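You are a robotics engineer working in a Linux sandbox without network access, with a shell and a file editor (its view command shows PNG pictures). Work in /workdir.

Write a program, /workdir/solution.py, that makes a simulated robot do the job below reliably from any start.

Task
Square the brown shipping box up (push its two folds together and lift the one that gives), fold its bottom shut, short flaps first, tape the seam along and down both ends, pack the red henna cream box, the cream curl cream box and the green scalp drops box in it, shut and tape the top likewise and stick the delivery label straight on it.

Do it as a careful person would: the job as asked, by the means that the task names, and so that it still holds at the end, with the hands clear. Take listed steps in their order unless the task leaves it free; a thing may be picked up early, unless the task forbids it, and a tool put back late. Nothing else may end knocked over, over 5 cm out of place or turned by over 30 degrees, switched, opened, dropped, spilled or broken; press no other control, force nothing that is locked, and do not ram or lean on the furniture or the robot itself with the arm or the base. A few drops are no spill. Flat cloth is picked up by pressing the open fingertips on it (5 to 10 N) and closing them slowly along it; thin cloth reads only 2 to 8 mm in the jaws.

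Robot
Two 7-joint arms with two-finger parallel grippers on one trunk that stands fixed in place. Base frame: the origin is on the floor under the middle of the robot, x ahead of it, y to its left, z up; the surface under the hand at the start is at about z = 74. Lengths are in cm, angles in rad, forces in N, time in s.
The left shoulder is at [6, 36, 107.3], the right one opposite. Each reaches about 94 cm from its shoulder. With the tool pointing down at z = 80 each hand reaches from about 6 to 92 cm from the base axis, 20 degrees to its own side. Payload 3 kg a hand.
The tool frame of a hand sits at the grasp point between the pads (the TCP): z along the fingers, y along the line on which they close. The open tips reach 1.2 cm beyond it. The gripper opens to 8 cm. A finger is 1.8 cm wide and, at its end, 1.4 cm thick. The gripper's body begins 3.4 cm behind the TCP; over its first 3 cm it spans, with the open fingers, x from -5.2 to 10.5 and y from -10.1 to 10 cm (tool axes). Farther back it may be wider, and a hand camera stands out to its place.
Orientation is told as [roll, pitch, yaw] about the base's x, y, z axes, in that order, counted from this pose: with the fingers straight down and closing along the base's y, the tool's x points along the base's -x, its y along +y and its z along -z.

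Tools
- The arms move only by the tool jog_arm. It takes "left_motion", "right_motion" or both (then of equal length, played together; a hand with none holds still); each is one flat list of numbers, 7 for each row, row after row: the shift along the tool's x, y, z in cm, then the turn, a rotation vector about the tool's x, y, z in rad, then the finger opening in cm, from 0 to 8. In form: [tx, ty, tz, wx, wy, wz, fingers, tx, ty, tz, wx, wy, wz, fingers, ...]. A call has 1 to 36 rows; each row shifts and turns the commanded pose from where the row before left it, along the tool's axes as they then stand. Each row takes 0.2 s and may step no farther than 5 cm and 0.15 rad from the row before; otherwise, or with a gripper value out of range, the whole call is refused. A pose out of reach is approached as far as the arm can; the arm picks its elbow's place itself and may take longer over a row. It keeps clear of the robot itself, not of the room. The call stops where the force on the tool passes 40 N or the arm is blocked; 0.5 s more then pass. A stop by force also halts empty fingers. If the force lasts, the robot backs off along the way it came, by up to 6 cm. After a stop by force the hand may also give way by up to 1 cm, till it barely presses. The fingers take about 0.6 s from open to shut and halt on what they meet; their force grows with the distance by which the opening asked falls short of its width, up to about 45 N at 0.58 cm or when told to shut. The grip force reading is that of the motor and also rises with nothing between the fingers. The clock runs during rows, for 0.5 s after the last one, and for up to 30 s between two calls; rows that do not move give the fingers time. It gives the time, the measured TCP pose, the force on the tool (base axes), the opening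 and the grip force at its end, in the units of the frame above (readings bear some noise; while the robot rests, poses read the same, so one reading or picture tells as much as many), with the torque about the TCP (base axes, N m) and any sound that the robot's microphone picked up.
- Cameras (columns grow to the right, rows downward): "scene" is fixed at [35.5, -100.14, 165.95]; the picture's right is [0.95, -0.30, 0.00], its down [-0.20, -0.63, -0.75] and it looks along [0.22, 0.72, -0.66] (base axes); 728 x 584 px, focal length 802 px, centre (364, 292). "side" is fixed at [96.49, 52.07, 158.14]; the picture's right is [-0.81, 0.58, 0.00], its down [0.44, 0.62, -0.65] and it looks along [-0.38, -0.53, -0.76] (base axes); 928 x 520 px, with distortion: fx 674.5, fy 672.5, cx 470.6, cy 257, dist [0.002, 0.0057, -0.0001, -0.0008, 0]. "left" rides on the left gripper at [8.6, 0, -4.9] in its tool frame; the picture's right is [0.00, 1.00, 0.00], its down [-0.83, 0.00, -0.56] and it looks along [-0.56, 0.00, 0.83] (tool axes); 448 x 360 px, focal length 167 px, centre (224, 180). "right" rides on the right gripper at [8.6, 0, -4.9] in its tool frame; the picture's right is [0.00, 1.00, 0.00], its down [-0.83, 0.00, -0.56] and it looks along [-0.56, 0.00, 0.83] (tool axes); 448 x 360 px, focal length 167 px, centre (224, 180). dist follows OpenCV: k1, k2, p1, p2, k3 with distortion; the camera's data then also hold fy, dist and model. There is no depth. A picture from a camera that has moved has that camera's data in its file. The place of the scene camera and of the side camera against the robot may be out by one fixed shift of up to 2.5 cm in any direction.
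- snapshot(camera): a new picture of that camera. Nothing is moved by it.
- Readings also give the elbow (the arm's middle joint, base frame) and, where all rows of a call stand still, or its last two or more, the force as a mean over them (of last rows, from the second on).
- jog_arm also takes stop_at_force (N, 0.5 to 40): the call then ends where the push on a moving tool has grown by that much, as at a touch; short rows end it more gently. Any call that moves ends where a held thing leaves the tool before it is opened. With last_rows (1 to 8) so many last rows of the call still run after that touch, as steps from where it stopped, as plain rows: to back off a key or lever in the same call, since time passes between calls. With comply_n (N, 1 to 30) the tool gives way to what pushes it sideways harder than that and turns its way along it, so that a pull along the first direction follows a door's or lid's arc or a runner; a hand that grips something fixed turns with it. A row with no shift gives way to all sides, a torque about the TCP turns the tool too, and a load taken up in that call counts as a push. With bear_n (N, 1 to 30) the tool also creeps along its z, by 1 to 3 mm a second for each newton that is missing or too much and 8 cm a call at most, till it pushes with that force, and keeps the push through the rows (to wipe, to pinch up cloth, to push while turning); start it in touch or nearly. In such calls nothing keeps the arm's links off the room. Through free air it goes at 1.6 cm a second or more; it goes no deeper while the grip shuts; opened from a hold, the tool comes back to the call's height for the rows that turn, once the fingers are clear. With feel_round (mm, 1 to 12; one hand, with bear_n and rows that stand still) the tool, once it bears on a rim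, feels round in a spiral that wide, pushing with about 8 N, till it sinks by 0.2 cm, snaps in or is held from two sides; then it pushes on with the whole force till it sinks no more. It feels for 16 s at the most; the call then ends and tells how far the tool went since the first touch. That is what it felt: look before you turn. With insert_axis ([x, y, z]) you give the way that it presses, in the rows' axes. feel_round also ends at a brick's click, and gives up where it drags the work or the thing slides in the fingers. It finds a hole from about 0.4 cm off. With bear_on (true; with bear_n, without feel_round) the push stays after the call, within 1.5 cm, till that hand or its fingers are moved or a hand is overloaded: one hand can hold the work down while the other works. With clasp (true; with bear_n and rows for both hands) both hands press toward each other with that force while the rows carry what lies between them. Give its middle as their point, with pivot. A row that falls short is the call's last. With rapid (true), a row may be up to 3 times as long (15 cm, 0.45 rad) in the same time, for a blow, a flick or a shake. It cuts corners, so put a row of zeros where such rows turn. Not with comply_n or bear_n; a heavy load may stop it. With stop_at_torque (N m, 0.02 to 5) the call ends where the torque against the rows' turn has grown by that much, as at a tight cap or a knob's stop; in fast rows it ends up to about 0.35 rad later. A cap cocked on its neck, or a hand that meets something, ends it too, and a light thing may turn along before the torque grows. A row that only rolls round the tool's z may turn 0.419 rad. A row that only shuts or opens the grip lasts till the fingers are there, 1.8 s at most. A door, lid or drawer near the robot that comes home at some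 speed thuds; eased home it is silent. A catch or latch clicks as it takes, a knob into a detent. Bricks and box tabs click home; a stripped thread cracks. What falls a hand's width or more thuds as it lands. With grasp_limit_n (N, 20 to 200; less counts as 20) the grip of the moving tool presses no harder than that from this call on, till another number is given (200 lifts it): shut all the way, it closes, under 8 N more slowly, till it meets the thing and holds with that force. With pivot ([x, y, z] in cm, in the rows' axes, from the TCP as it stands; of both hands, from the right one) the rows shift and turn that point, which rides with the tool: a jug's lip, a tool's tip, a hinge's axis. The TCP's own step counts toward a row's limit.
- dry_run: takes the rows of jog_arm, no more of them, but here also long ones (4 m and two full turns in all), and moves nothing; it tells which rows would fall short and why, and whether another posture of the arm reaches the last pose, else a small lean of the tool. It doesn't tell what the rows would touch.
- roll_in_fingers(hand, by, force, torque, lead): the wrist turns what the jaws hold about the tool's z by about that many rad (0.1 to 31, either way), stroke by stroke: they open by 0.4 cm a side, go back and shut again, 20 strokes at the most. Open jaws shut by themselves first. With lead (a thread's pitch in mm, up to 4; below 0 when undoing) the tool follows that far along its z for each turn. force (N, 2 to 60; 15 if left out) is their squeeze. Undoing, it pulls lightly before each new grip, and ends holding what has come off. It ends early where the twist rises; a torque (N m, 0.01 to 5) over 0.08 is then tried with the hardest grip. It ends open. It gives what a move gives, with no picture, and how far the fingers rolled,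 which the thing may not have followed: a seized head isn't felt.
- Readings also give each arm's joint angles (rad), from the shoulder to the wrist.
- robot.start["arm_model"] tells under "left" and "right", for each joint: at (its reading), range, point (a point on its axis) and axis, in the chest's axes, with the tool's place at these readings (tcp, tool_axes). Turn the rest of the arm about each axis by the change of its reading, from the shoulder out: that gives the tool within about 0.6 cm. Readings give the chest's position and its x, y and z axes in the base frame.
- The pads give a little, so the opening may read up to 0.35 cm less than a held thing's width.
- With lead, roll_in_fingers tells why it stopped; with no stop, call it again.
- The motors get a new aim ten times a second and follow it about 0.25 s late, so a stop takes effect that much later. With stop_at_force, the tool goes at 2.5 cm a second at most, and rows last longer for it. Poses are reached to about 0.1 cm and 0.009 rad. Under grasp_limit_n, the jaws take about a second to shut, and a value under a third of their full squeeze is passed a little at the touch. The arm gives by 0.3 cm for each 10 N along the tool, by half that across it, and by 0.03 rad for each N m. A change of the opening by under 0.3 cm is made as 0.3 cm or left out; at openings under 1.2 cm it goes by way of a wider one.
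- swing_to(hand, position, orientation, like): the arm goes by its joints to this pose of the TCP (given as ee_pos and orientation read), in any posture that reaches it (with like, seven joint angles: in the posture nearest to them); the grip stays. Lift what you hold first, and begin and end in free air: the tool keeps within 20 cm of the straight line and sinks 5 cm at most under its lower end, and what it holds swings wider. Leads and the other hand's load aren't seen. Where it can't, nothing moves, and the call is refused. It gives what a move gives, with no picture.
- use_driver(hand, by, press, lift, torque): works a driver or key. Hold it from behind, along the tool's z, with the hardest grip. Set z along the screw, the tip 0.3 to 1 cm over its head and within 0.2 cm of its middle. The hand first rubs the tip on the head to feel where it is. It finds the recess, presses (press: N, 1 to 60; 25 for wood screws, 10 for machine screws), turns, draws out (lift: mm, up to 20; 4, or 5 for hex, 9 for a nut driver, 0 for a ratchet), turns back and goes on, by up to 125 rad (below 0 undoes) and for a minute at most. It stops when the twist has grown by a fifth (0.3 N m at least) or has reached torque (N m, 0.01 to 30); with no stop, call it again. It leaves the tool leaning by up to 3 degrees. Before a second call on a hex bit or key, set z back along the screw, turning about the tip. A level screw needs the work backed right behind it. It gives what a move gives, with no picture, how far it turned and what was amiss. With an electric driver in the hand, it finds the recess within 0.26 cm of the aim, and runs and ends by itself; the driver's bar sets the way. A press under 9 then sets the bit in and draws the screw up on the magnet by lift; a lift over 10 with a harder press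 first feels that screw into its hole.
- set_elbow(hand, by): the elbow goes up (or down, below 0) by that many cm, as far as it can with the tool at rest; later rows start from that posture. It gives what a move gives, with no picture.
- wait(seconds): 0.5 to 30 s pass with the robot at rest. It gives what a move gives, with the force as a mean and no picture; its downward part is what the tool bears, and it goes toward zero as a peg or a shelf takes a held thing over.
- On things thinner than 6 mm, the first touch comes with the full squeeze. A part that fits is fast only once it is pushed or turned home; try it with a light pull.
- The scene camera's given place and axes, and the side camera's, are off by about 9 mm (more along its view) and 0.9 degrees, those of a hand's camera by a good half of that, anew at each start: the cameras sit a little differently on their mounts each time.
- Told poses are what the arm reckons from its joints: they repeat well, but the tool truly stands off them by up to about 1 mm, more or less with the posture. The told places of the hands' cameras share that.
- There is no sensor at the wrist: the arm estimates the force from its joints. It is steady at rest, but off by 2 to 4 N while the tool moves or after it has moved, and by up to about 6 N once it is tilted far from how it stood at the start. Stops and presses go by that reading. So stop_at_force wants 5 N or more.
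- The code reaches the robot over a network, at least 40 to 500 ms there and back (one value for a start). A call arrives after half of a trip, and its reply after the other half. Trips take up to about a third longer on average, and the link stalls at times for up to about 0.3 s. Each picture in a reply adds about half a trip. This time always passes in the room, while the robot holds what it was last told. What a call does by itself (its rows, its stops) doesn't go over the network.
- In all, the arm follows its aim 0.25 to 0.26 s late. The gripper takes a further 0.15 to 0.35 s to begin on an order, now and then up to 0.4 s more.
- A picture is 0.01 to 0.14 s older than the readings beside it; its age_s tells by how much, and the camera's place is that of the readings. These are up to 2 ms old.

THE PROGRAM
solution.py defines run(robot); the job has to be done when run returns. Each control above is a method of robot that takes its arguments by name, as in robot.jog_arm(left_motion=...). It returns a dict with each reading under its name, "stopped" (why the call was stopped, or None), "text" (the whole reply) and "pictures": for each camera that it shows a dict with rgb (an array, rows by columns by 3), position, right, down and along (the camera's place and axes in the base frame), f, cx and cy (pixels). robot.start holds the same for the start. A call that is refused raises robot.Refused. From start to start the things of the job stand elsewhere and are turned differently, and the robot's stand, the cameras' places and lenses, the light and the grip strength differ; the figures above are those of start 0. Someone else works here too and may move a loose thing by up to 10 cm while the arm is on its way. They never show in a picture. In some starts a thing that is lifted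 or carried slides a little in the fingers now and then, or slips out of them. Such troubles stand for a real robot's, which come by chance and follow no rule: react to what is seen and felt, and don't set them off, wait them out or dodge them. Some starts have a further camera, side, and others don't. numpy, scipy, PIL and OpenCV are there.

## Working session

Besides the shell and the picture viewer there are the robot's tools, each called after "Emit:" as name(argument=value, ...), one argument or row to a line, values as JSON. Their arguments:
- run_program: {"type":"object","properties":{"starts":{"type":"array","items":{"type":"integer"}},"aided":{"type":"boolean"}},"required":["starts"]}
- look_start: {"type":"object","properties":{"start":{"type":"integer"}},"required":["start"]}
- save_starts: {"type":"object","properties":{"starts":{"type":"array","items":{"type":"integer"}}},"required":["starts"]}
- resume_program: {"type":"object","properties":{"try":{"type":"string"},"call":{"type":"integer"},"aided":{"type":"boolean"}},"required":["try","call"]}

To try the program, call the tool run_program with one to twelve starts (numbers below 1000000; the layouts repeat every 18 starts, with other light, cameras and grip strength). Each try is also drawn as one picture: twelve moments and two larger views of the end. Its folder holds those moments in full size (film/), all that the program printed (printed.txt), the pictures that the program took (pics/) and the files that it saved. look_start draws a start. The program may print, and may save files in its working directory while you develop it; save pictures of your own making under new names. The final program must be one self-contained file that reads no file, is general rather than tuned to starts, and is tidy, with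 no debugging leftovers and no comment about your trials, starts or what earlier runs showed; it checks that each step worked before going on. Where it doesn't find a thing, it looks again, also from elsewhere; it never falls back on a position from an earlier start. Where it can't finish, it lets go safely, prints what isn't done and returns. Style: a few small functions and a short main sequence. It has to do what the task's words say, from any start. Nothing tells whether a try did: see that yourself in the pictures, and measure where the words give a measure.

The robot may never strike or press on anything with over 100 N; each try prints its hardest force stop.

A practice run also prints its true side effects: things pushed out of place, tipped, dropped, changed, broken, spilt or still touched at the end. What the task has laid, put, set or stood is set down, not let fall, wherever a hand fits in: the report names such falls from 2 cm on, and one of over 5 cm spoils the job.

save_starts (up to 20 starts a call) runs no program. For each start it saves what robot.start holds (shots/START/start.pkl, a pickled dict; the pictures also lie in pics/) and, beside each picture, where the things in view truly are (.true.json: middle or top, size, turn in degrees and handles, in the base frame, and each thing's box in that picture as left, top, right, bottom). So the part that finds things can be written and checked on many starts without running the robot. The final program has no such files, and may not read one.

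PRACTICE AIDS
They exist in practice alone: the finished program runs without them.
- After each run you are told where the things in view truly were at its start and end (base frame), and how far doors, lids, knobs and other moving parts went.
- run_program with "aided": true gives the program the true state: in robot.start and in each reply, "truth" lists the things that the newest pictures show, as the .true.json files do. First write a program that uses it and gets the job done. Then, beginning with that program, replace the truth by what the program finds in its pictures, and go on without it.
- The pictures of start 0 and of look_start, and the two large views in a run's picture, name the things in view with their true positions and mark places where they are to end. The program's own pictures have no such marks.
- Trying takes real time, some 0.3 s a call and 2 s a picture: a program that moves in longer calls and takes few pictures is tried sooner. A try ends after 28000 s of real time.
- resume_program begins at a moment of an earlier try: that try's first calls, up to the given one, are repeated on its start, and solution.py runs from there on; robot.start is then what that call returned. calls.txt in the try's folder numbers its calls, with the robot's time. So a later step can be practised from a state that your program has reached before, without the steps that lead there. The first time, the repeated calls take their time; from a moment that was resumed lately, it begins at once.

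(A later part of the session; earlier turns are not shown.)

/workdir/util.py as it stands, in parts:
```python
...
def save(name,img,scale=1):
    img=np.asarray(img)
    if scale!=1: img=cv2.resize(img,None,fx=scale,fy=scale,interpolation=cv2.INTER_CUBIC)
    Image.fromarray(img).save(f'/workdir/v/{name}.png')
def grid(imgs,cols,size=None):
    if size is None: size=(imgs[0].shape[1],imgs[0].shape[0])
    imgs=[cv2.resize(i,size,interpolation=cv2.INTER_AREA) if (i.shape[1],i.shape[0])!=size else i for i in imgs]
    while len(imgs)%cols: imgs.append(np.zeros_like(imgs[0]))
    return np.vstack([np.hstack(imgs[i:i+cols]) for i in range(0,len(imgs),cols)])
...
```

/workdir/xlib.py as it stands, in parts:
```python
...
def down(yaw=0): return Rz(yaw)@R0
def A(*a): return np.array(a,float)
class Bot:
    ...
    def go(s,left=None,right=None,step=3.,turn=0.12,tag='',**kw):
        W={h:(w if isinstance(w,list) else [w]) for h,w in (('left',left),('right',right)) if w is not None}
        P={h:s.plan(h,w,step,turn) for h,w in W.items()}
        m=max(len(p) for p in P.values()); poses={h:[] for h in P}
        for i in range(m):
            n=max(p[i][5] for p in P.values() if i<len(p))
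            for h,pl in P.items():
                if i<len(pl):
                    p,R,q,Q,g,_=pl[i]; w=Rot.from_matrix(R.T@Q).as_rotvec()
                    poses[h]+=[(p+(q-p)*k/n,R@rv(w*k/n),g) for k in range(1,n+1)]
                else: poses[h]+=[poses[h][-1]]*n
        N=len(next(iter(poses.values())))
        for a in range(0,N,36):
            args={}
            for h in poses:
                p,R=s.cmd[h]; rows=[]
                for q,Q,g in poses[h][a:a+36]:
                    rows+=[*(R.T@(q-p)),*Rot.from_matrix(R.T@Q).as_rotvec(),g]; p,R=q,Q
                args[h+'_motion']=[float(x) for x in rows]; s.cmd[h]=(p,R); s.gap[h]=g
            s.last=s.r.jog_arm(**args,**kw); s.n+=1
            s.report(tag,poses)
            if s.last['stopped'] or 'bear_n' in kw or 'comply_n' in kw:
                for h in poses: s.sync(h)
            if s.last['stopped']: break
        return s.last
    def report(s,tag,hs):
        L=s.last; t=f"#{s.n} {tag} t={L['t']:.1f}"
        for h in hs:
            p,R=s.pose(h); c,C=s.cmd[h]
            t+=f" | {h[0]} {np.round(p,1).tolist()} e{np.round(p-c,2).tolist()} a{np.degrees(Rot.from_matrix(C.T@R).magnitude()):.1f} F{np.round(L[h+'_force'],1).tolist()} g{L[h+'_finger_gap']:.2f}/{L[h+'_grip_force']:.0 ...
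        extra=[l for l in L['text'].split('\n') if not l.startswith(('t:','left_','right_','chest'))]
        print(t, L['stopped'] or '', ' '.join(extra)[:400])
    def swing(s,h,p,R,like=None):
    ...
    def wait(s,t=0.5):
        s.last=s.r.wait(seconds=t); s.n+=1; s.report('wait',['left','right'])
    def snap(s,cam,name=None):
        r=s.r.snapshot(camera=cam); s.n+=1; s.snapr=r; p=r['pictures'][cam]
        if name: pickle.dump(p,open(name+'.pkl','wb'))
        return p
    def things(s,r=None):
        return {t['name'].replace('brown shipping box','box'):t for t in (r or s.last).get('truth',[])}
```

Emit:
run_program(
  starts=[0],
  aided=true,
)

```text
start 0: the program ran to its end; ended at 22 s after 16 calls; force stops 0; side effects: none; picture: runs/002_start0/film.png
truly, at the start (base frame, cm): brown shipping box middle [58.4, -13.1, 74.2], turned -175.0 degrees; red henna cream box middle [56.9, 7.7, 75.8], turned -102.0 degrees; brown shipping box inside top [58.0, -8.7, 82.8], turned -175.0 degrees; cream curl cream box middle [54.7, 16.5, 75.9], turned -81.0 degrees; green scalp drops box middle [60.2, 32.4, 75.8], turned 177.0 degrees; delivery label middle [75.4, 3.5, 81.5], turned -58.0 degrees; brown shipping box left top flap middle [62.6, -21.8, 74.9], turned to 0.0 degrees (shut 90.0, open 0.0); brown shipping box front top flap middle [59.2, -22.5, 74.2], turned to 0.0 degrees (shut 90.0, open 0.0); brown shipping box left wall middle [61.9, -12.9, 74.9], turned to 2.0 degrees (shut 90.0, open 0.0); brown shipping box back top flap middle [42.2, -23.9, 75.2], turned to 0.0 degrees (shut 90.0, open 0.0); brown shipping box right top flap middle [38.7, -23.7, 74.5], turned to -0.0 degrees (shut 90.0, open 0.0); brown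 shipping box back wall middle [41.5, -14.5, 75.2], turned to 178.0 degrees (shut 90.0, open 0.0); brown shipping box left bottom flap middle [61.2, -3.9, 74.9], turned to 0.0 degrees (shut 90.0, open 0.0); label feeder middle [77.6, 4.8, 77.7], turned -58.0 degrees; brown shipping box front bottom flap middle [57.6, -3.8, 74.2], turned to 0.0 degrees (shut 90.0, open 0.0); red tape gun middle [67.0, -59.2, 76.9], turned 2.0 degrees
truly, at the end (base frame, cm): red henna cream box middle [56.9, 7.7, 75.8], turned -102.0 degrees; brown shipping box inside top [58.0, -8.7, 82.8], turned -175.0 degrees; cream curl cream box middle [54.7, 16.5, 75.9], turned -81.0 degrees; green scalp drops box middle [60.2, 32.4, 75.8], turned 177.0 degrees; delivery label middle [75.4, 3.5, 81.5], turned -58.0 degrees; label feeder middle [77.6, 4.8, 77.7], turned -58.0 degrees; brown shipping box left bottom flap middle [61.2, -3.9, 74.9], turned to 0.0 degrees (shut 90.0, open 0.0); brown shipping box front bottom flap middle [57.6, -3.8, 74.2], turned to 0.0 degrees (shut 90.0, open 0.0); red tape gun middle [67.0, -59.2, 76.9], turned 2.0 degrees; brown shipping box left wall middle [61.9, -12.9, 74.9], turned to 2.0 degrees (shut 90.0, open 0.0); brown shipping box left top flap middle [62.6, -21.8, 74.9], turned to 0.0 degrees (shut 90.0, open 0.0); brown shipping box front top flap middle [59.2, -22.5, 74.2], turned to 0.0 degrees (shut 90.0, open 0.0); shipping box leaflet middle [99.6, -22.2, 87.3], turned -87.0 degrees; brown shipping box back bottom flap middle [40.7, -5.1, 75.2], turned to 0.0 degrees (shut 90.0, open 0.0); brown shipping box back wall middle [41.5, -14.5, 75.2], turned to 178.0 degrees (shut 90.0, open 0.0); brown shipping box right bottom flap middle [37.2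, -5.8, 74.5], turned to -0.0 degrees (shut 90.0, open 0.0)
truly, parts that move: brown shipping box left top flap turns from 90 (shut) to 0 (open) degrees: 0 at the start, 0 to 0 on the way, 0 at the end; brown shipping box front top flap turns from 90 (shut) to 0 (open) degrees: 0 at the start, 0 to 0 on the way, 0 at the end; brown shipping box left wall turns from 90 (shut) to 0 (open) degrees: 2 at the start, 2 to 2 on the way, 2 at the end; brown shipping box back top flap turns from 90 (shut) to 0 (open) degrees: 0 at the start, 0 to 0 on the way, 0 at the end; brown shipping box right top flap turns from 90 (shut) to 0 (open) degrees: -0 at the start, -0 to -0 on the way, -0 at the end; brown shipping box back wall turns from 90 (shut) to 0 (open) degrees: 178 at the start, 178 to 178 on the way, 178 at the end; brown shipping box left bottom flap turns from 90 (shut) to 0 (open) degrees: 0 at the start, 0 to 0 on the way, 0 at the end; brown shipping box front bottom flap turns from 90 (shut) to 0 (open) degrees: 0 at the start, 0 to 0 on the way, 0 at the end
'right_finger_gap', 'right_grip_force', 'right_joint angles', 'right_elbow', "left joints allow a turn about the tool's z of", "right joints allow a turn about the tool's z of", 'chest position', 'chest axes', 'truth', 'pictures']) dict_keys([]) 2.1147849559783936
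t: 3.2
left_ee_pos: [72.01, 9.97, 95.06]
left_orientation: [0.0, 0.0, 0.0]
left_force: [-0.6, 0.4, 0.2]
left_ft_torque: [-0.11, -0.02, -0.02]
left_finger_gap: 8.0
left_grip_force: 0.1
left_joint angles: [0.288, 0.618, 0.112, 1.492, -0.075, 1.035, 0.417]
left_elbow: [29.7, 28.01, 128.3]
right_ee_pos: [71.97, -58.95, 92.12]
right_orientation: [0.002, 0.0, 0.002]
right_force: [-0.2, 1.8, 0.2]
right_ft_torque: [-0.19, -0.2, 0.03]
right_finger_gap: 8.0
right_grip_force: 0.1
right_joint angles: [-0.246, 0.62, -0.11, 1.571, 0.08, 0.956, -0.382]
right_elbow: [30.11, -42.99, 128.3]
left joints allow a turn about the tool's z of: [4.363, -1.745]
right joints allow a turn about the tool's z of: [2.793, -3.665]
chest position: [-0.02, 0.03, 107.31]
chest axes: [[1.0, -0.0001, 0.0002], [0.0001, 1.0, -0.0003], [-0.0002, 0.0003, 1.0]]
16
dict_keys(['stopped', 'text', 'taken', 'truth', 'pictures']) taken 2.690512180328369
#3  t=5.7 | r [72.0, -59.1, 88.0] e[-0.05, -0.06, 0.05] a0.2 F[-1.0, 2.0, 1.3] g8.00/0  right joints allow a turn about the tool's z of: [2.618, -3.491]
#5  t=7.7 | r [73.9, -58.7, 87.4] e[-6.07, -0.68, 2.35] a0.3 F[0.3, 1.3, 1.7] g8.00/0  right hand out of reach, approached as far as the arm can: row 1 (row 1: the arm is stretched; short by 0.8 cm and 0.0 rad) right joints allow a turn about the tool's z of: [2.443, -3.316]
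#7  t=11.6 | r [71.9, -54.7, 88.3] e[-6.1, -0.74, 2.34] a0.3 F[0.8, 0.6, 0.4] g8.00/0  right joints allow a turn about the tool's z of: [1.571, -5.061]
#9  t=15.4 | l [66.1, -2.0, 86.0] e[0.06, 0.02, 0.05] a0.2 F[-1.3, 1.1, -0.6] g8.00/0 | r [55.8, -59.7, 90.3] e[-6.15, -0.69, 2.33] a0.4 F[-0.2, 1.0, 0.1] g8.00/0  left joints allow a turn about the tool's z of: [5.411, -1.222] right joints allow a turn about the tool's z of: [3.142, -3.491]
#12  t=19.4 | l [74.5, 3.7, 91.7] e[-0.53, -0.28, -0.31] a2.3 F[-0.7, -0.6, 0.3] g8.00/0 | r [63.8, -59.6, 102.3] e[-6.15, -0.59, 2.26] a0.3 F[0.0, 2.2, -1.0] g8.00/0  left hand out of reach, approached as far as the arm can: row 8 (row 8: the arm is stretched; short by 0.6 cm and 0.035 rad) left joints allow a turn about the tool's z of: [4.712, -1.047] right joints allow a turn about the tool's z of: [2.618, -3.491]
19.532967805862427
```

```bash
cd /workdir; ls runs/002_start0 runs/002_start0/pics runs/002_start0/film | head -70; head -c 1200 runs/002_start0/printed.txt; head -c 700 runs/002_start0/calls.txt
cat > show.py <<'EOF'
import sys,glob,os
from util import *
def rundir(k=None):
    ds=sorted(glob.glob('/workdir/runs/*'),key=lambda d:int(os.path.basename(d).split('_')[0]))
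    return ds[-1] if k in (None,'-') else [d for d in ds if int(os.path.basename(d).split('_')[0])==int(k)][0]
if __name__=='__main__':
    d=rundir(sys.argv[1]); pat=sys.argv[2]; cols=int(sys.argv[3]); w=int(sys.argv[4]) if len(sys.argv)>4 else 600
    fs=[f for p in pat.split(',') for f in sorted(glob.glob(f'{d}/{p}')) if f.endswith(('png','jpg'))]
    if len(sys.argv)>5: fs=eval('fs['+sys.argv[5]+']')
    ims=[]
    for f in fs:
        i=np.array(Image.open(f).convert('RGB')); h=int(w*0.8); s=min(w/i.shape[1],h/i.shape[0])
        i=cv2.resize(i,None,fx=s,fy=s,interpolation=cv2.INTER_CUBIC if s>1 else cv2.INTER_AREA)
        i=(255*(i/255.)**0.8).astype('u1')
        o=np.zeros((h,w,3),'u1'); o[:min(h,i.shape[0]),:min(w,i.shape[1])]=i[:h,:w]
        cv2.putText(o,os.path.basename(f)[:-4],(4,16),0,0.5,(255,255,0),1); ims.append(o)
    save('a',grid(ims,cols)); print(d,len(ims))
EOF
python3 show.py - 'pics/*right.png,pics/*left.png' 3 620
```

```text
runs/002_start0:
calls.txt
f0.pkl
f1.pkl
film
film.png
g0.pkl
g1.pkl
g2.pkl
g3.pkl
g4.pkl
g5.pkl
pics
printed.txt
solution.py

runs/002_start0/film:
00_0s.png
01_0s.png
02_6s.png
03_6s.png
04_12s.png
05_12s.png
06_19s.png
07_19s.png
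08_21s.png
09_21s.png
10_22s.png
11_22s.png

runs/002_start0/pics:
000_left.json
000_left.png
000_right.json
000_right.png
000_scene.json
000_scene.png
000_side.json
000_side.png
002_right.json
002_right.png
005_right.json
005_right.png
007_right.json
007_right.png
010_right.json
010_right.png
012_right.json
012_right.png
013_left.json
013_left.png
016_right.json
016_right.png
017_left.json
017_left.png
018_scene.json
018_scene.png
019_side.json
019_side.png
/workdir/runs/002_start0 ['.link', 'solution.py', 'printed.txt', 'pics'] True
['Refused', 'start']
<class 'list'> 16
#1  t=3.2 | l [72.0, 10.0, 95.1] e[0.01, -0.03, 0.06] a0.0 F[-0.6, 0.4, 0.2] g8.00/0 | r [72.0, -59.0, 92.1] e[-0.03, 0.05, 0.12] a0.2 F[-0.2, 1.8, 0.2] g8.00/0  left joints allow a turn about the tool's z of: [4.363, -1.745] right joints allow a turn about the tool's z of: [2.793, -3.665]
dict_keys(['stopped', 'text', 't', 'left_ee_pos', 'left_orientation', 'left_force', 'left_ft_torque', 'left_finger_gap', 'left_grip_force', 'left_joint angles', 'left_elbow', 'right_ee_pos', 'right_orientation', 'right_force', 'right_ft_torque', 'right_finger_gap', 'right_grip_force', 'right_joint angles', 'right_elbow', "left joints allow a turn about the tool's z of", "right joints allow a turn about the tool's z of", 'chest position', 'chest axes', 'truth', 'pictures']) dict_keys([]) 2.1147849559783936
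t: 3.2
left_ee_pos: [72.01, 9.97, 95.06]
left_orientation: [0.0, 0.0, 0.0]
left_force: [-0.6, 0.4, 0.2]
left_ft_torque: [-0.11, -0.02, -0.02]
left_finger_gap: 8.0
left_grip_force: 0.1
left_joint angles: [0.288, 0.618, 0.112, 1.492, -0.075, 1.035, 0.417]
left_elbow: [29.7, 28.01, 11 3.2 s jog_arm
2 3.6 s snapshot
3 5.7 s jog_arm
4 6.2 s snapshot
5 7.7 s jog_arm
6 8.1 s snapshot
7 11.6 s jog_arm
8 12.0 s snapshot
9 15.4 s jog_arm
10 15.8 s snapshot
11 16.4 s snapshot
12 19.4 s jog_arm
13 19.9 s snapshot
14 20.5 s snapshot
15 21.1 s snapshot
16 21.8 s snapshot
/workdir/runs/002_start0 10
```

View /workdir/v/a.png

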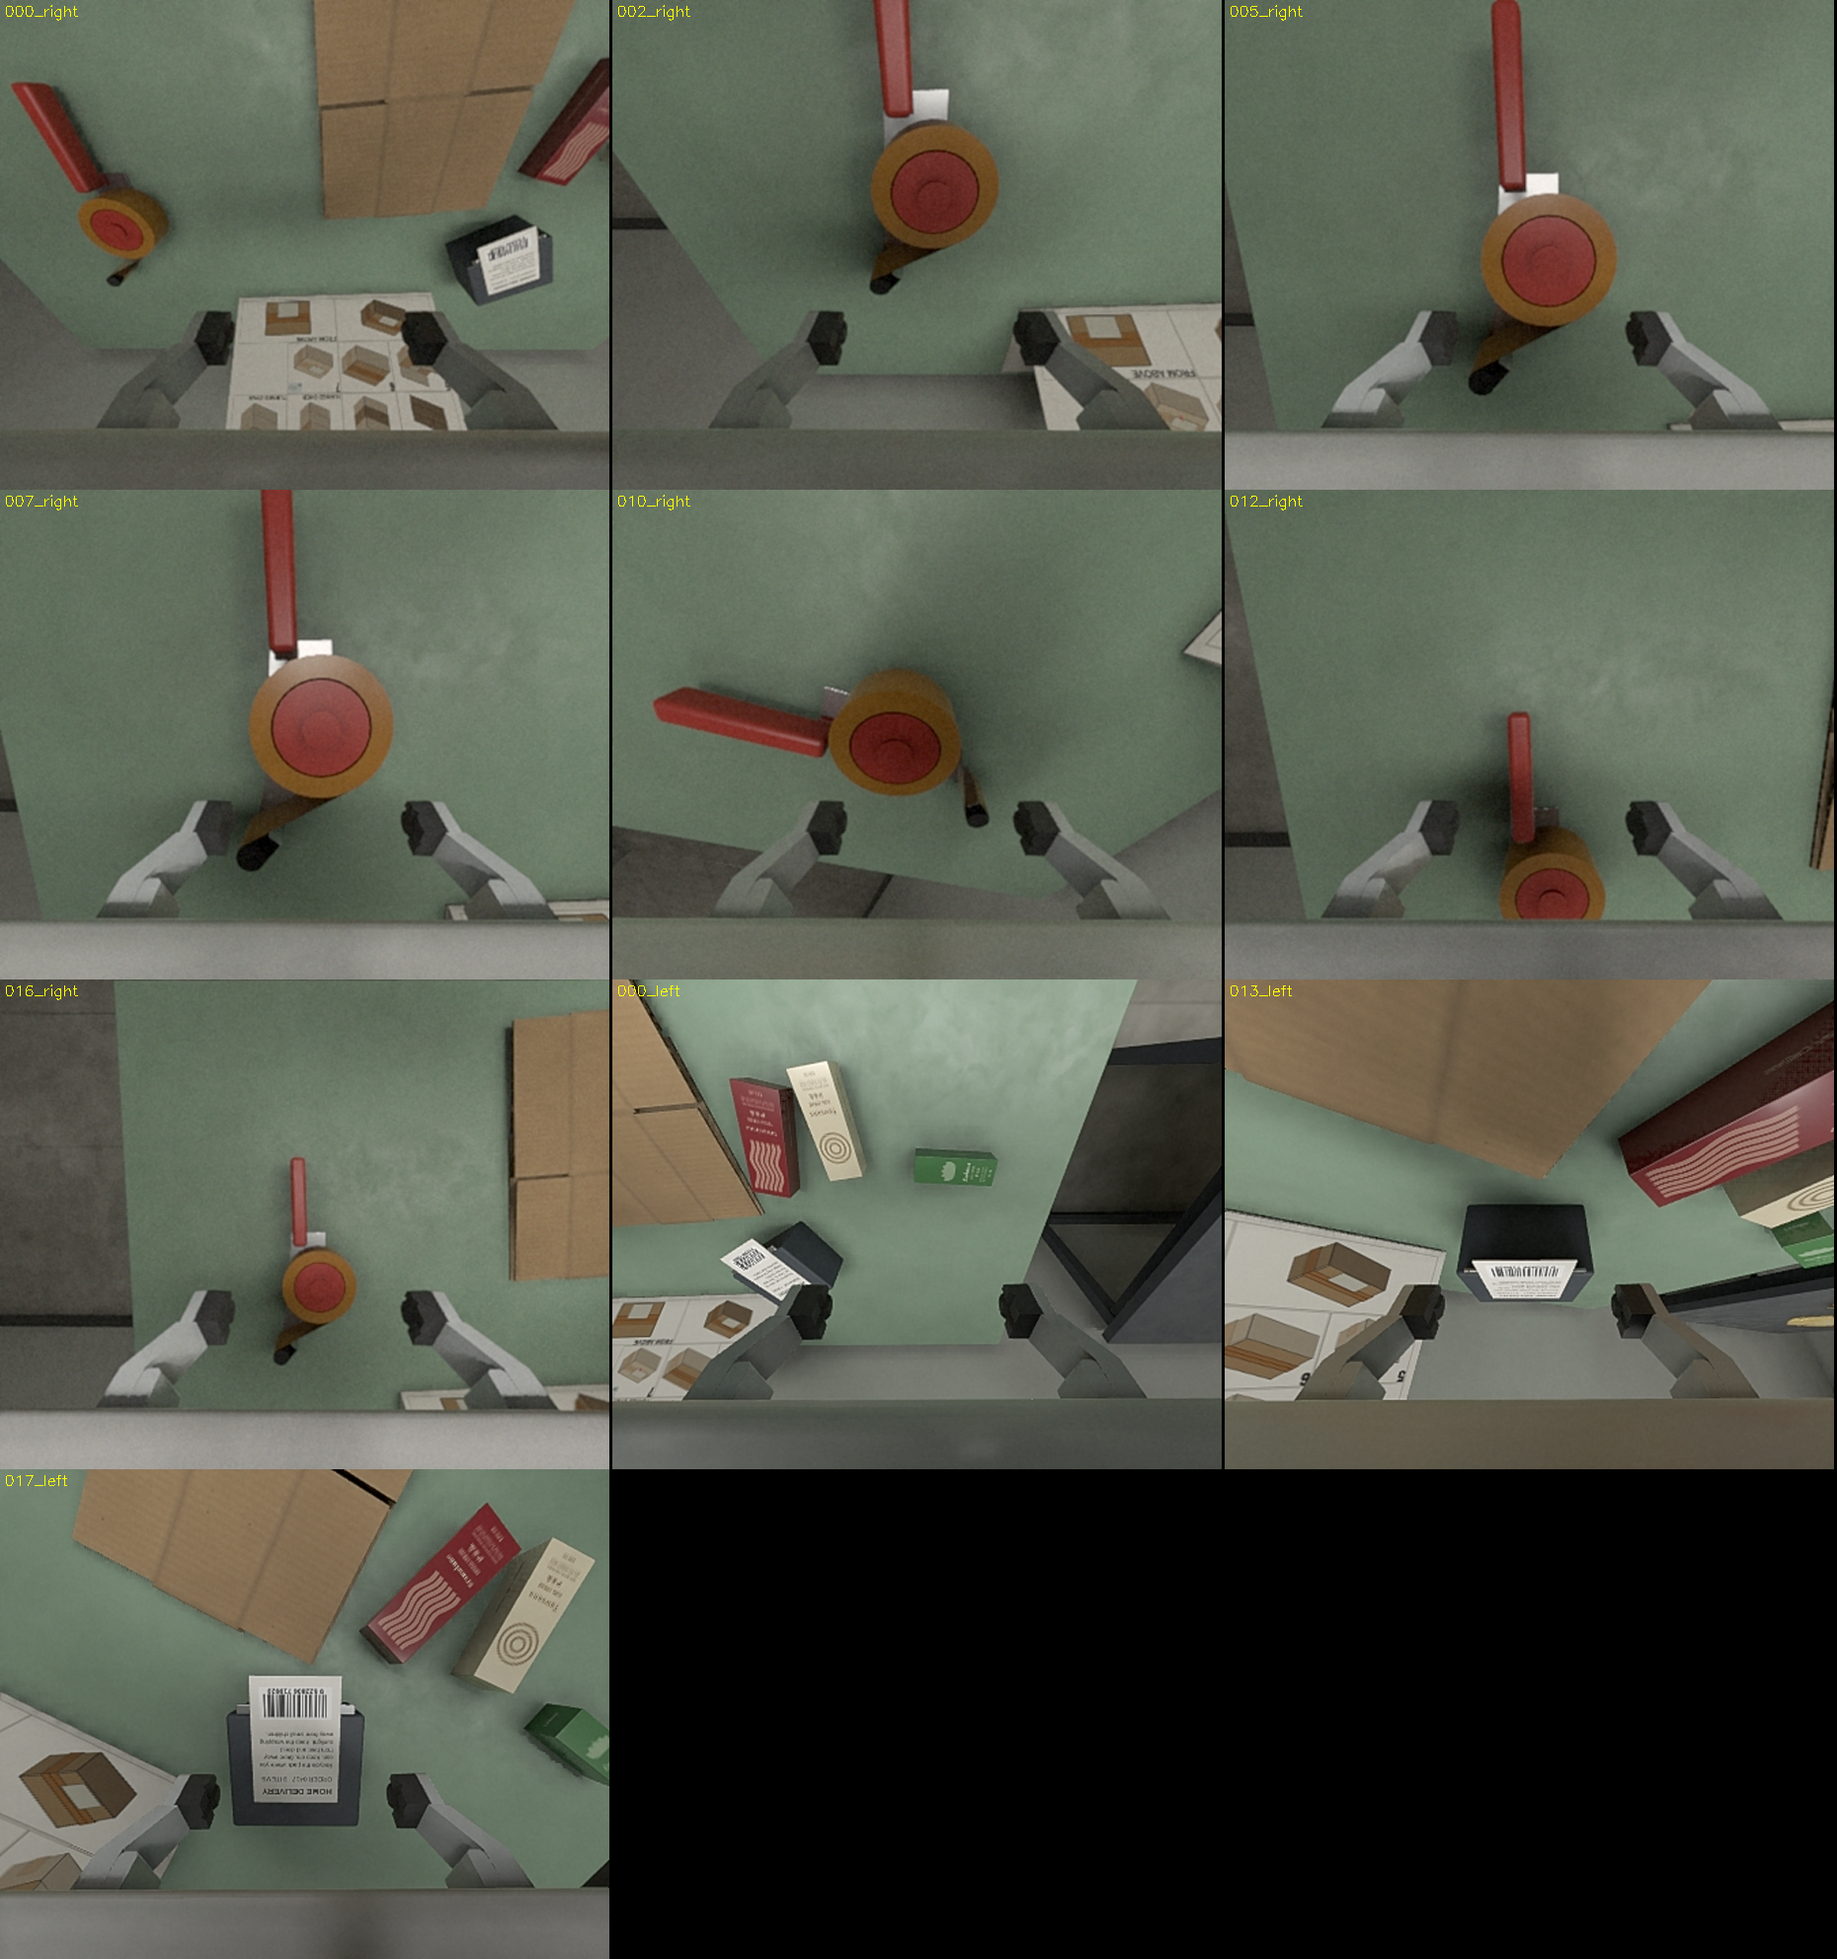

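```bash
cd /workdir; python3 - <<'EOF'
s=open('xlib.py').read()
s=s.replace("extra=[l for l in L['text'].split('\\n') if not l.startswith(('t:','left_','right_','chest'))]","extra=[l for l in L['text'].split('\\n') if not l.startswith(('t:','left_','right_','chest','left joints','right joints'))]")
s=s.replace("if s.last['stopped'] or 'bear_n' in kw or 'comply_n' in kw:","if s.last['stopped'] or 'bear_n' in kw or 'comply_n' in kw or 'out of reach' in s.last['text']:")
s+='''
    def state(s,r=None):
        T=s.things(r); o=[]
        for n,t in T.items():
            if 'now' in t: o.append(''.join(w[0] for w in n.split()[1:])+'=%.0f'%t['now'])
        if 'box' in T: t=T['box']; o.append(f"box{t['centre']} y{t['yaw']} t{t['tilt']}")
        elif 'box inside' in T: o.append(f"in{T['box inside']['top']}")
        print('     ',' '.join(sorted(o)))
'''
open('xlib.py','w').write(s)
EOF
cat > mk.sh <<'EOF'
#!/bin/bash
cd /workdir; (echo "import sys; sys.path.insert(0,'/workdir')"; echo "from xlib import *"; cat "$@") > solution.py
EOF
cat > e1.py <<'EOF'
def run(robot):
    b=Bot(robot)
    x=61.1; yl=-5.3; yc=-29.3
    L=down(-90); R=down(90)
    b.go(left=(A(x,yl+2.5,90),L,5),right=(A(x,yc-17-2.5,90),R,5))
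    b.snap('scene'); b.state(b.snapr)
    b.go(left=(A(x,yl+2.5,75.5),),right=(A(x,yc-17-2.5,75.5),))
    b.snap('left'); b.snap('right'); b.snap('scene')
    for d in (1.4,1.1,0.9,0.7,0.5,0.3):
        b.go(left=(A(x,yl+d,75.5),),right=(A(x,yc-17-d,75.5),),step=0.3); b.state()
    b.snap('scene'); b.state(b.snapr)
    for th in (5,10,15,20,30,40):
        t=np.radians(th)
        b.go(right=(A(x,yc-17*np.cos(t)-0.5,75.5+17*np.sin(t)-th/40),),step=0.7); b.state()
    b.snap('scene'); b.state(b.snapr); b.snap('left'); b.snap('right')
    b.go(left=(A(x,yl+5,78),),right=(A(x,yc-23,90),)); b.wait(2)
    b.snap('scene'); b.state(b.snapr)
EOF
./mk.sh e1.py
```

```text
(no output)
```

Emit:
run_program(
  starts=[5],
  aided=true,
)

```text
start 5: the program ran to its end; ended at 29 s after 25 calls; force stops 0; side effects: none; picture: runs/003_start5/film.png
truly, at the start (base frame, cm): brown shipping box middle [61.1, -17.3, 74.2], turned -90.0 degrees; red henna cream box middle [50.0, 9.5, 75.8], turned 6.0 degrees; brown shipping box inside top [56.6, -17.3, 82.8], turned -90.0 degrees; cream curl cream box middle [69.6, 15.2, 75.9], turned 118.0 degrees; green scalp drops box middle [64.3, 30.7, 75.8], turned 115.0 degrees; delivery label middle [85.9, 1.9, 81.5], turned -88.0 degrees; brown shipping box left bottom flap middle [52.0, -13.9, 74.9], turned to 0.0 degrees (shut 90.0, open 0.0); brown shipping box front bottom flap middle [51.7, -17.4, 74.2], turned to 0.0 degrees (shut 90.0, open 0.0); brown shipping box left wall middle [61.0, -13.8, 74.9], turned to 2.0 degrees (shut 90.0, open 0.0); brown shipping box back bottom flap middle [51.8, -34.4, 75.2], turned to 0.0 degrees (shut 90.0, open 0.0); brown shipping box left top flap middle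 [70.0, -13.7, 74.9], turned to 0.0 degrees (shut 90.0, open 0.0); brown shipping box back wall middle [61.2, -34.3, 75.2], turned to 178.0 degrees (shut 90.0, open 0.0); brown shipping box front top flap middle [70.5, -17.2, 74.2], turned to 0.0 degrees (shut 90.0, open 0.0); brown shipping box right bottom flap middle [52.2, -37.9, 74.5], turned to -0.0 degrees (shut 90.0, open 0.0); brown shipping box right wall middle [61.2, -37.8, 74.5], turned to 2.0 degrees (shut 90.0, open 0.0); brown shipping box back top flap middle [70.6, -34.2, 75.2], turned to 0.0 degrees (shut 90.0, open 0.0)
truly, at the end (base frame, cm): brown shipping box middle [60.8, -16.8, 74.2], turned -90.0 degrees; red henna cream box middle [50.0, 9.5, 75.8], turned 6.0 degrees; brown shipping box inside top [56.4, -16.8, 82.9], turned -90.0 degrees; cream curl cream box middle [69.6, 15.2, 75.9], turned 118.0 degrees; green scalp drops box middle [64.3, 30.7, 75.8], turned 115.0 degrees; delivery label middle [85.9, 1.9, 81.5], turned -88.0 degrees; brown shipping box left wall middle [60.8, -13.3, 74.9], turned to 2.0 degrees (shut 90.0, open 0.0); brown shipping box left top flap middle [69.8, -13.2, 74.8], turned to 0.4 degrees (shut 90.0, open 0.0); brown shipping box left bottom flap middle [51.8, -13.3, 74.9], turned to -0.5 degrees (shut 90.0, open 0.0); brown shipping box front top flap middle [70.2, -16.7, 74.2], turned to -0.1 degrees (shut 90.0, open 0.0); brown shipping box front bottom flap middle [51.5, -16.9, 74.2], turned to 0.3 degrees (shut 90.0, open 0.0); brown shipping box right wall middle [61.0, -37.3, 74.5], turned to 2.0 degrees (shut 90.0, open 0.0); brown shipping box right bottom flap middle [52.0, -37.4, 74.5], turned to 0.0 degrees (shut 90.0, open 0.0); brown shipping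 box right top flap middle [70.0, -37.2, 74.5], turned to -0.0 degrees (shut 90.0, open 0.0); brown shipping box back wall middle [61.0, -33.8, 75.2], turned to 178.0 degrees (shut 90.0, open 0.0); brown shipping box back bottom flap middle [51.6, -33.8, 75.1], turned to 0.3 degrees (shut 90.0, open 0.0)
truly, parts that move: brown shipping box left bottom flap turns from 90 (shut) to 0 (open) degrees: 0 at the start, -0.5 to 0 on the way, -0.5 at the end; brown shipping box front bottom flap turns from 90 (shut) to 0 (open) degrees: 0 at the start, 0 to 0.3 on the way, 0.3 at the end; brown shipping box left wall turns from 90 (shut) to 0 (open) degrees: 2 at the start, 2 to 2.1 on the way, 2 at the end; brown shipping box back bottom flap turns from 90 (shut) to 0 (open) degrees: 0 at the start, 0 to 0.3 on the way, 0.3 at the end; brown shipping box left top flap turns from 90 (shut) to 0 (open) degrees: 0 at the start, 0 to 0.4 on the way, 0.4 at the end; brown shipping box back wall turns from 90 (shut) to 0 (open) degrees: 178 at the start, 177.9 to 178 on the way, 178 at the end; brown shipping box front top flap turns from 90 (shut) to 0 (open) degrees: 0 at the start, -0.1 to 0 on the way, -0.1 at the end; brown shipping box right bottom flap turns from 90 (shut) to 0 (open) degrees: -0 at the start, -0 to -0 on the way, 0 at the end
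1.0, -47.2, 75.5] e[-0.07, -0.16, 0.01] a0.2 F[1.1, -2.6, -1.4] g5.01/0  
      bbf=0 box[61.1, -17.4, 74.2] y-90.0 t0 bw=178 fbf=0 ftf=0 lbf=0 ltf=0 lw=2 rbf=-0 rtf=-0 rw=2
#11  t=12.9 | l [61.1, -4.5, 75.6] e[0.04, 0.29, 0.05] a0.2 F[-0.2, 6.6, 1.0] g5.01/0 | r [61.0, -47.2, 75.5] e[-0.13, -0.35, 0.04] a0.2 F[0.1, -6.0, -1.5] g5.01/0  
      bbf=0 box[61.1, -17.4, 74.2] y-90.0 t0 bw=178 fbf=0 ftf=0 lbf=0 ltf=0 lw=2 rbf=-0 rtf=-0 rw=2
#12  t=13.9 | l [61.2, -4.5, 75.6] e[0.12, 0.47, 0.05] a0.3 F[-0.7, 10.7, 2.2] g5.01/1 | r [61.0, -47.1, 75.6] e[-0.1, -0.54, 0.06] a0.3 F[0.0, -10.3, -1.5] g5.01/0  
      bbf=0 box[61.1, -17.4, 74.2] y-90.0 t0 bw=178 fbf=0 ftf=0 lbf=0 ltf=0 lw=2 rbf=-0 rtf=-0 rw=2
      bbf=0 box[61.1, -17.4, 74.2] y-90.0 t0 bw=178 fbf=0 ftf=0 lbf=0 ltf=0 lw=2 rbf=-0 rtf=-0 rw=2
#14  t=15.6 | r [61.0, -47.1, 76.8] e[-0.07, -0.38, -0.03] a0.2 F[0.3, -8.6, -1.4] g5.01/0  
      bbf=0 box[61.1, -17.4, 74.5] y-90.0 t2 bw=178 fbf=0 ftf=0 lbf=0 ltf=0 lw=2 rbf=-0 rtf=-0 rw=2
#15  t=16.8 | r [61.0, -47.0, 78.2] e[-0.09, -0.5, 0.01] a0.3 F[-1.2, -10.9, -1.2] g5.01/0  
      bbf=0 box[61.1, -17.4, 74.9] y-90.0 t4 bw=178 fbf=0 ftf=0 lbf=0 ltf=0 lw=2 rbf=-0 rtf=-0 rw=2
#16  t=18.0 | r [61.0, -46.8, 79.6] e[-0.09, -0.62, 0.07] a0.5 F[-0.1, -14.0, 1.0] g5.01/0  
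      bbf=0 box[61.1, -17.3, 75.3] y-90.0 t6 bw=178 fbf=0 ftf=0 lbf=0 ltf=0 lw=2 rbf=-0 rtf=-0 rw=2
#17  t=19.2 | r [61.0, -46.6, 80.9] e[-0.11, -0.8, 0.13] a0.5 F[0.1, -16.3, 0.9] g5.01/0  
      bbf=0 box[61.1, -17.1, 75.7] y-90.0 t7 bw=178 fbf=0 ftf=0 lbf=0 ltf=0 lw=2 rbf=-0 rtf=-0 rw=2
#18  t=20.8 | r [61.0, -45.7, 83.5] e[-0.08, -1.22, 0.27] a0.7 F[0.4, -26.1, 3.4] g5.01/0  
      bbf=0 box[61.2, -16.7, 76.5] y-90.0 t11 bw=178 fbf=0 ftf=0 lbf=0 ltf=0 lw=2 rbf=-0 rtf=-0 rw=2
#19  t=22.4 | r [61.1, -44.7, 86.0] e[0.01, -1.84, 0.55] a1.0 F[0.0, -38.4, 7.6] g5.01/0  
      bbf=0 box[61.3, -16.0, 77.2] y-90.0 t15 bw=178 fbf=0 ftf=0 lbf=0 ltf=0 lw=2 rbf=-0 rtf=-0 rw=2
      bbf=0 box[61.3, -16.0, 77.2] y-90.0 t15 bw=178 fbf=0 ftf=0 lbf=0 ltf=0 lw=2 rbf=-0 rtf=-0 rw=2
#23  t=25.3 | l [61.1, -0.3, 78.0] e[-0.04, 0.01, 0.05] a0.2 F[0.4, -0.5, 0.0] g5.01/0 | r [61.0, -52.3, 90.0] e[-0.07, -0.03, 0.0] a0.2 F[0.2, 1.2, -1.4] g5.01/0  
#24 wait t=28.1 | l [61.1, -0.3, 78.1] e[-0.02, -0.0, 0.06] a0.1 F[0.8, -0.4, -0.1] g5.01/0 | r [61.1, -52.4, 90.0] e[-0.04, -0.07, 0.0] a0.2 F[-0.1, 0.6, -2.3] g5.01/0  
      bbf=0 box[60.8, -16.8, 74.2] y-90.0 t0 bw=178 fbf=0 ftf=-0 lbf=-0 ltf=0 lw=2 rbf=0 rtf=-0 rw=2
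```

```bash
cd /workdir; cat $(ls -d runs/* | tail -1)/printed.txt; python3 show.py - 'pics/*scene.png,pics/*left.png' 3 560 1:
```

```text
#1  t=3.5 | l [61.1, -2.8, 90.0] e[0.02, -0.04, -0.01] a0.6 F[-0.4, -1.9, 1.5] g5.01/0 | r [61.0, -48.8, 90.0] e[-0.06, -0.04, 0.05] a0.2 F[0.9, 2.0, 0.2] g5.01/0  
      bbf=0 box[61.1, -17.3, 74.2] y-90.0 t0 btf=0 bw=178 ftf=0 lbf=0 ltf=0 lw=2 rbf=-0 rtf=-0 rw=2
#3  t=5.8 | l [61.1, -2.8, 75.6] e[0.02, -0.05, 0.06] a0.3 F[0.8, -2.0, 1.7] g5.01/0 | r [61.0, -48.8, 75.6] e[-0.06, -0.04, 0.09] a0.2 F[-0.2, 0.1, 0.0] g5.01/0  
#7  t=8.9 | l [61.1, -3.9, 75.5] e[-0.03, -0.03, 0.02] a0.1 F[-0.9, -0.8, 0.9] g5.01/0 | r [61.1, -47.7, 75.5] e[-0.02, -0.04, 0.02] a0.2 F[-0.5, 0.0, 0.8] g5.01/0  
      bbf=0 box[61.1, -17.3, 74.2] y-90.0 t0 bw=178 fbf=0 ftf=0 lbf=0 ltf=0 lw=2 rbf=-0 rtf=-0 rw=2
#8  t=9.9 | l [61.1, -4.2, 75.6] e[-0.01, -0.02, 0.05] a0.2 F[-0.6, -1.6, 0.3] g5.01/0 | r [61.0, -47.4, 75.5] e[-0.09, -0.05, 0.03] a0.2 F[-0.2, -0.3, 0.0] g5.01/0  
      bbf=0 box[61.1, -17.3, 74.2] y-90.0 t0 bw=178 fbf=0 ftf=0 lbf=0 ltf=0 lw=2 rbf=-0 rtf=-0 rw=2
#9  t=10.9 | l [61.1, -4.4, 75.5] e[-0.04, -0.03, 0.04] a0.1 F[-0.6, 0.1, -0.1] g5.01/0 | r [61.0, -47.2, 75.5] e[-0.08, -0.05, 0.03] a0.2 F[0.5, 0.4, -0.5] g5.01/0  
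      bbf=0 box[61.1, -17.3, 74.2] y-90.0 t0 bw=178 fbf=0 ftf=0 lbf=0 ltf=0 lw=2 rbf=-0 rtf=-0 rw=2
#10  t=11.9 | l [61.1, -4.5, 75.6] e[-0.01, 0.1, 0.05] a0.2 F[-0.7, 2.3, -0.3] g5.01/0 | r [61.0, -47.2, 75.5] e[-0.07, -0.16, 0.01] a0.2 F[1.1, -2.6, -1.4] g5.01/0  
      bbf=0 box[61.1, -17.4, 74.2] y-90.0 t0 bw=178 fbf=0 ftf=0 lbf=0 ltf=0 lw=2 rbf=-0 rtf=-0 rw=2
#11  t=12.9 | l [61.1, -4.5, 75.6] e[0.04, 0.29, 0.05] a0.2 F[-0.2, 6.6, 1.0] g5.01/0 | r [61.0, -47.2, 75.5] e[-0.13, -0.35, 0.04] a0.2 F[0.1, -6.0, -1.5] g5.01/0  
      bbf=0 box[61.1, -17.4, 74.2] y-90.0 t0 bw=178 fbf=0 ftf=0 lbf=0 ltf=0 lw=2 rbf=-0 rtf=-0 rw=2
#12  t=13.9 | l [61.2, -4.5, 75.6] e[0.12, 0.47, 0.05] a0.3 F[-0.7, 10.7, 2.2] g5.01/1 | r [61.0, -47.1, 75.6] e[-0.1, -0.54, 0.06] a0.3 F[0.0, -10.3, -1.5] g5.01/0  
      bbf=0 box[61.1, -17.4, 74.2] y-90.0 t0 bw=178 fbf=0 ftf=0 lbf=0 ltf=0 lw=2 rbf=-0 rtf=-0 rw=2
      bbf=0 box[61.1, -17.4, 74.2] y-90.0 t0 bw=178 fbf=0 ftf=0 lbf=0 ltf=0 lw=2 rbf=-0 rtf=-0 rw=2
#14  t=15.6 | r [61.0, -47.1, 76.8] e[-0.07, -0.38, -0.03] a0.2 F[0.3, -8.6, -1.4] g5.01/0  
      bbf=0 box[61.1, -17.4, 74.5] y-90.0 t2 bw=178 fbf=0 ftf=0 lbf=0 ltf=0 lw=2 rbf=-0 rtf=-0 rw=2
#15  t=16.8 | r [61.0, -47.0, 78.2] e[-0.09, -0.5, 0.01] a0.3 F[-1.2, -10.9, -1.2] g5.01/0  
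      bbf=0 box[61.1, -17.4, 74.9] y-90.0 t4 bw=178 fbf=0 ftf=0 lbf=0 ltf=0 lw=2 rbf=-0 rtf=-0 rw=2
#16  t=18.0 | r [61.0, -46.8, 79.6] e[-0.09, -0.62, 0.07] a0.5 F[-0.1, -14.0, 1.0] g5.01/0  
      bbf=0 box[61.1, -17.3, 75.3] y-90.0 t6 bw=178 fbf=0 ftf=0 lbf=0 ltf=0 lw=2 rbf=-0 rtf=-0 rw=2
#17  t=19.2 | r [61.0, -46.6, 80.9] e[-0.11, -0.8, 0.13] a0.5 F[0.1, -16.3, 0.9] g5.01/0  
      bbf=0 box[61.1, -17.1, 75.7] y-90.0 t7 bw=178 fbf=0 ftf=0 lbf=0 ltf=0 lw=2 rbf=-0 rtf=-0 rw=2
#18  t=20.8 | r [61.0, -45.7, 83.5] e[-0.08, -1.22, 0.27] a0.7 F[0.4, -26.1, 3.4] g5.01/0  
      bbf=0 box[61.2, -16.7, 76.5] y-90.0 t11 bw=178 fbf=0 ftf=0 lbf=0 ltf=0 lw=2 rbf=-0 rtf=-0 rw=2
#19  t=22.4 | r [61.1, -44.7, 86.0] e[0.01, -1.84, 0.55] a1.0 F[0.0, -38.4, 7.6] g5.01/0  
      bbf=0 box[61.3, -16.0, 77.2] y-90.0 t15 bw=178 fbf=0 ftf=0 lbf=0 ltf=0 lw=2 rbf=-0 rtf=-0 rw=2
      bbf=0 box[61.3, -16.0, 77.2] y-90.0 t15 bw=178 fbf=0 ftf=0 lbf=0 ltf=0 lw=2 rbf=-0 rtf=-0 rw=2
#23  t=25.3 | l [61.1, -0.3, 78.0] e[-0.04, 0.01, 0.05] a0.2 F[0.4, -0.5, 0.0] g5.01/0 | r [61.0, -52.3, 90.0] e[-0.07, -0.03, 0.0] a0.2 F[0.2, 1.2, -1.4] g5.01/0  
#24 wait t=28.1 | l [61.1, -0.3, 78.1] e[-0.02, -0.0, 0.06] a0.1 F[0.8, -0.4, -0.1] g5.01/0 | r [61.1, -52.4, 90.0] e[-0.04, -0.07, 0.0] a0.2 F[-0.1, 0.6, -2.3] g5.01/0  
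      bbf=0 box[60.8, -16.8, 74.2] y-90.0 t0 bw=178 fbf=0 ftf=-0 lbf=-0 ltf=0 lw=2 rbf=0 rtf=-0 rw=2
/workdir/runs/003_start5 8
```

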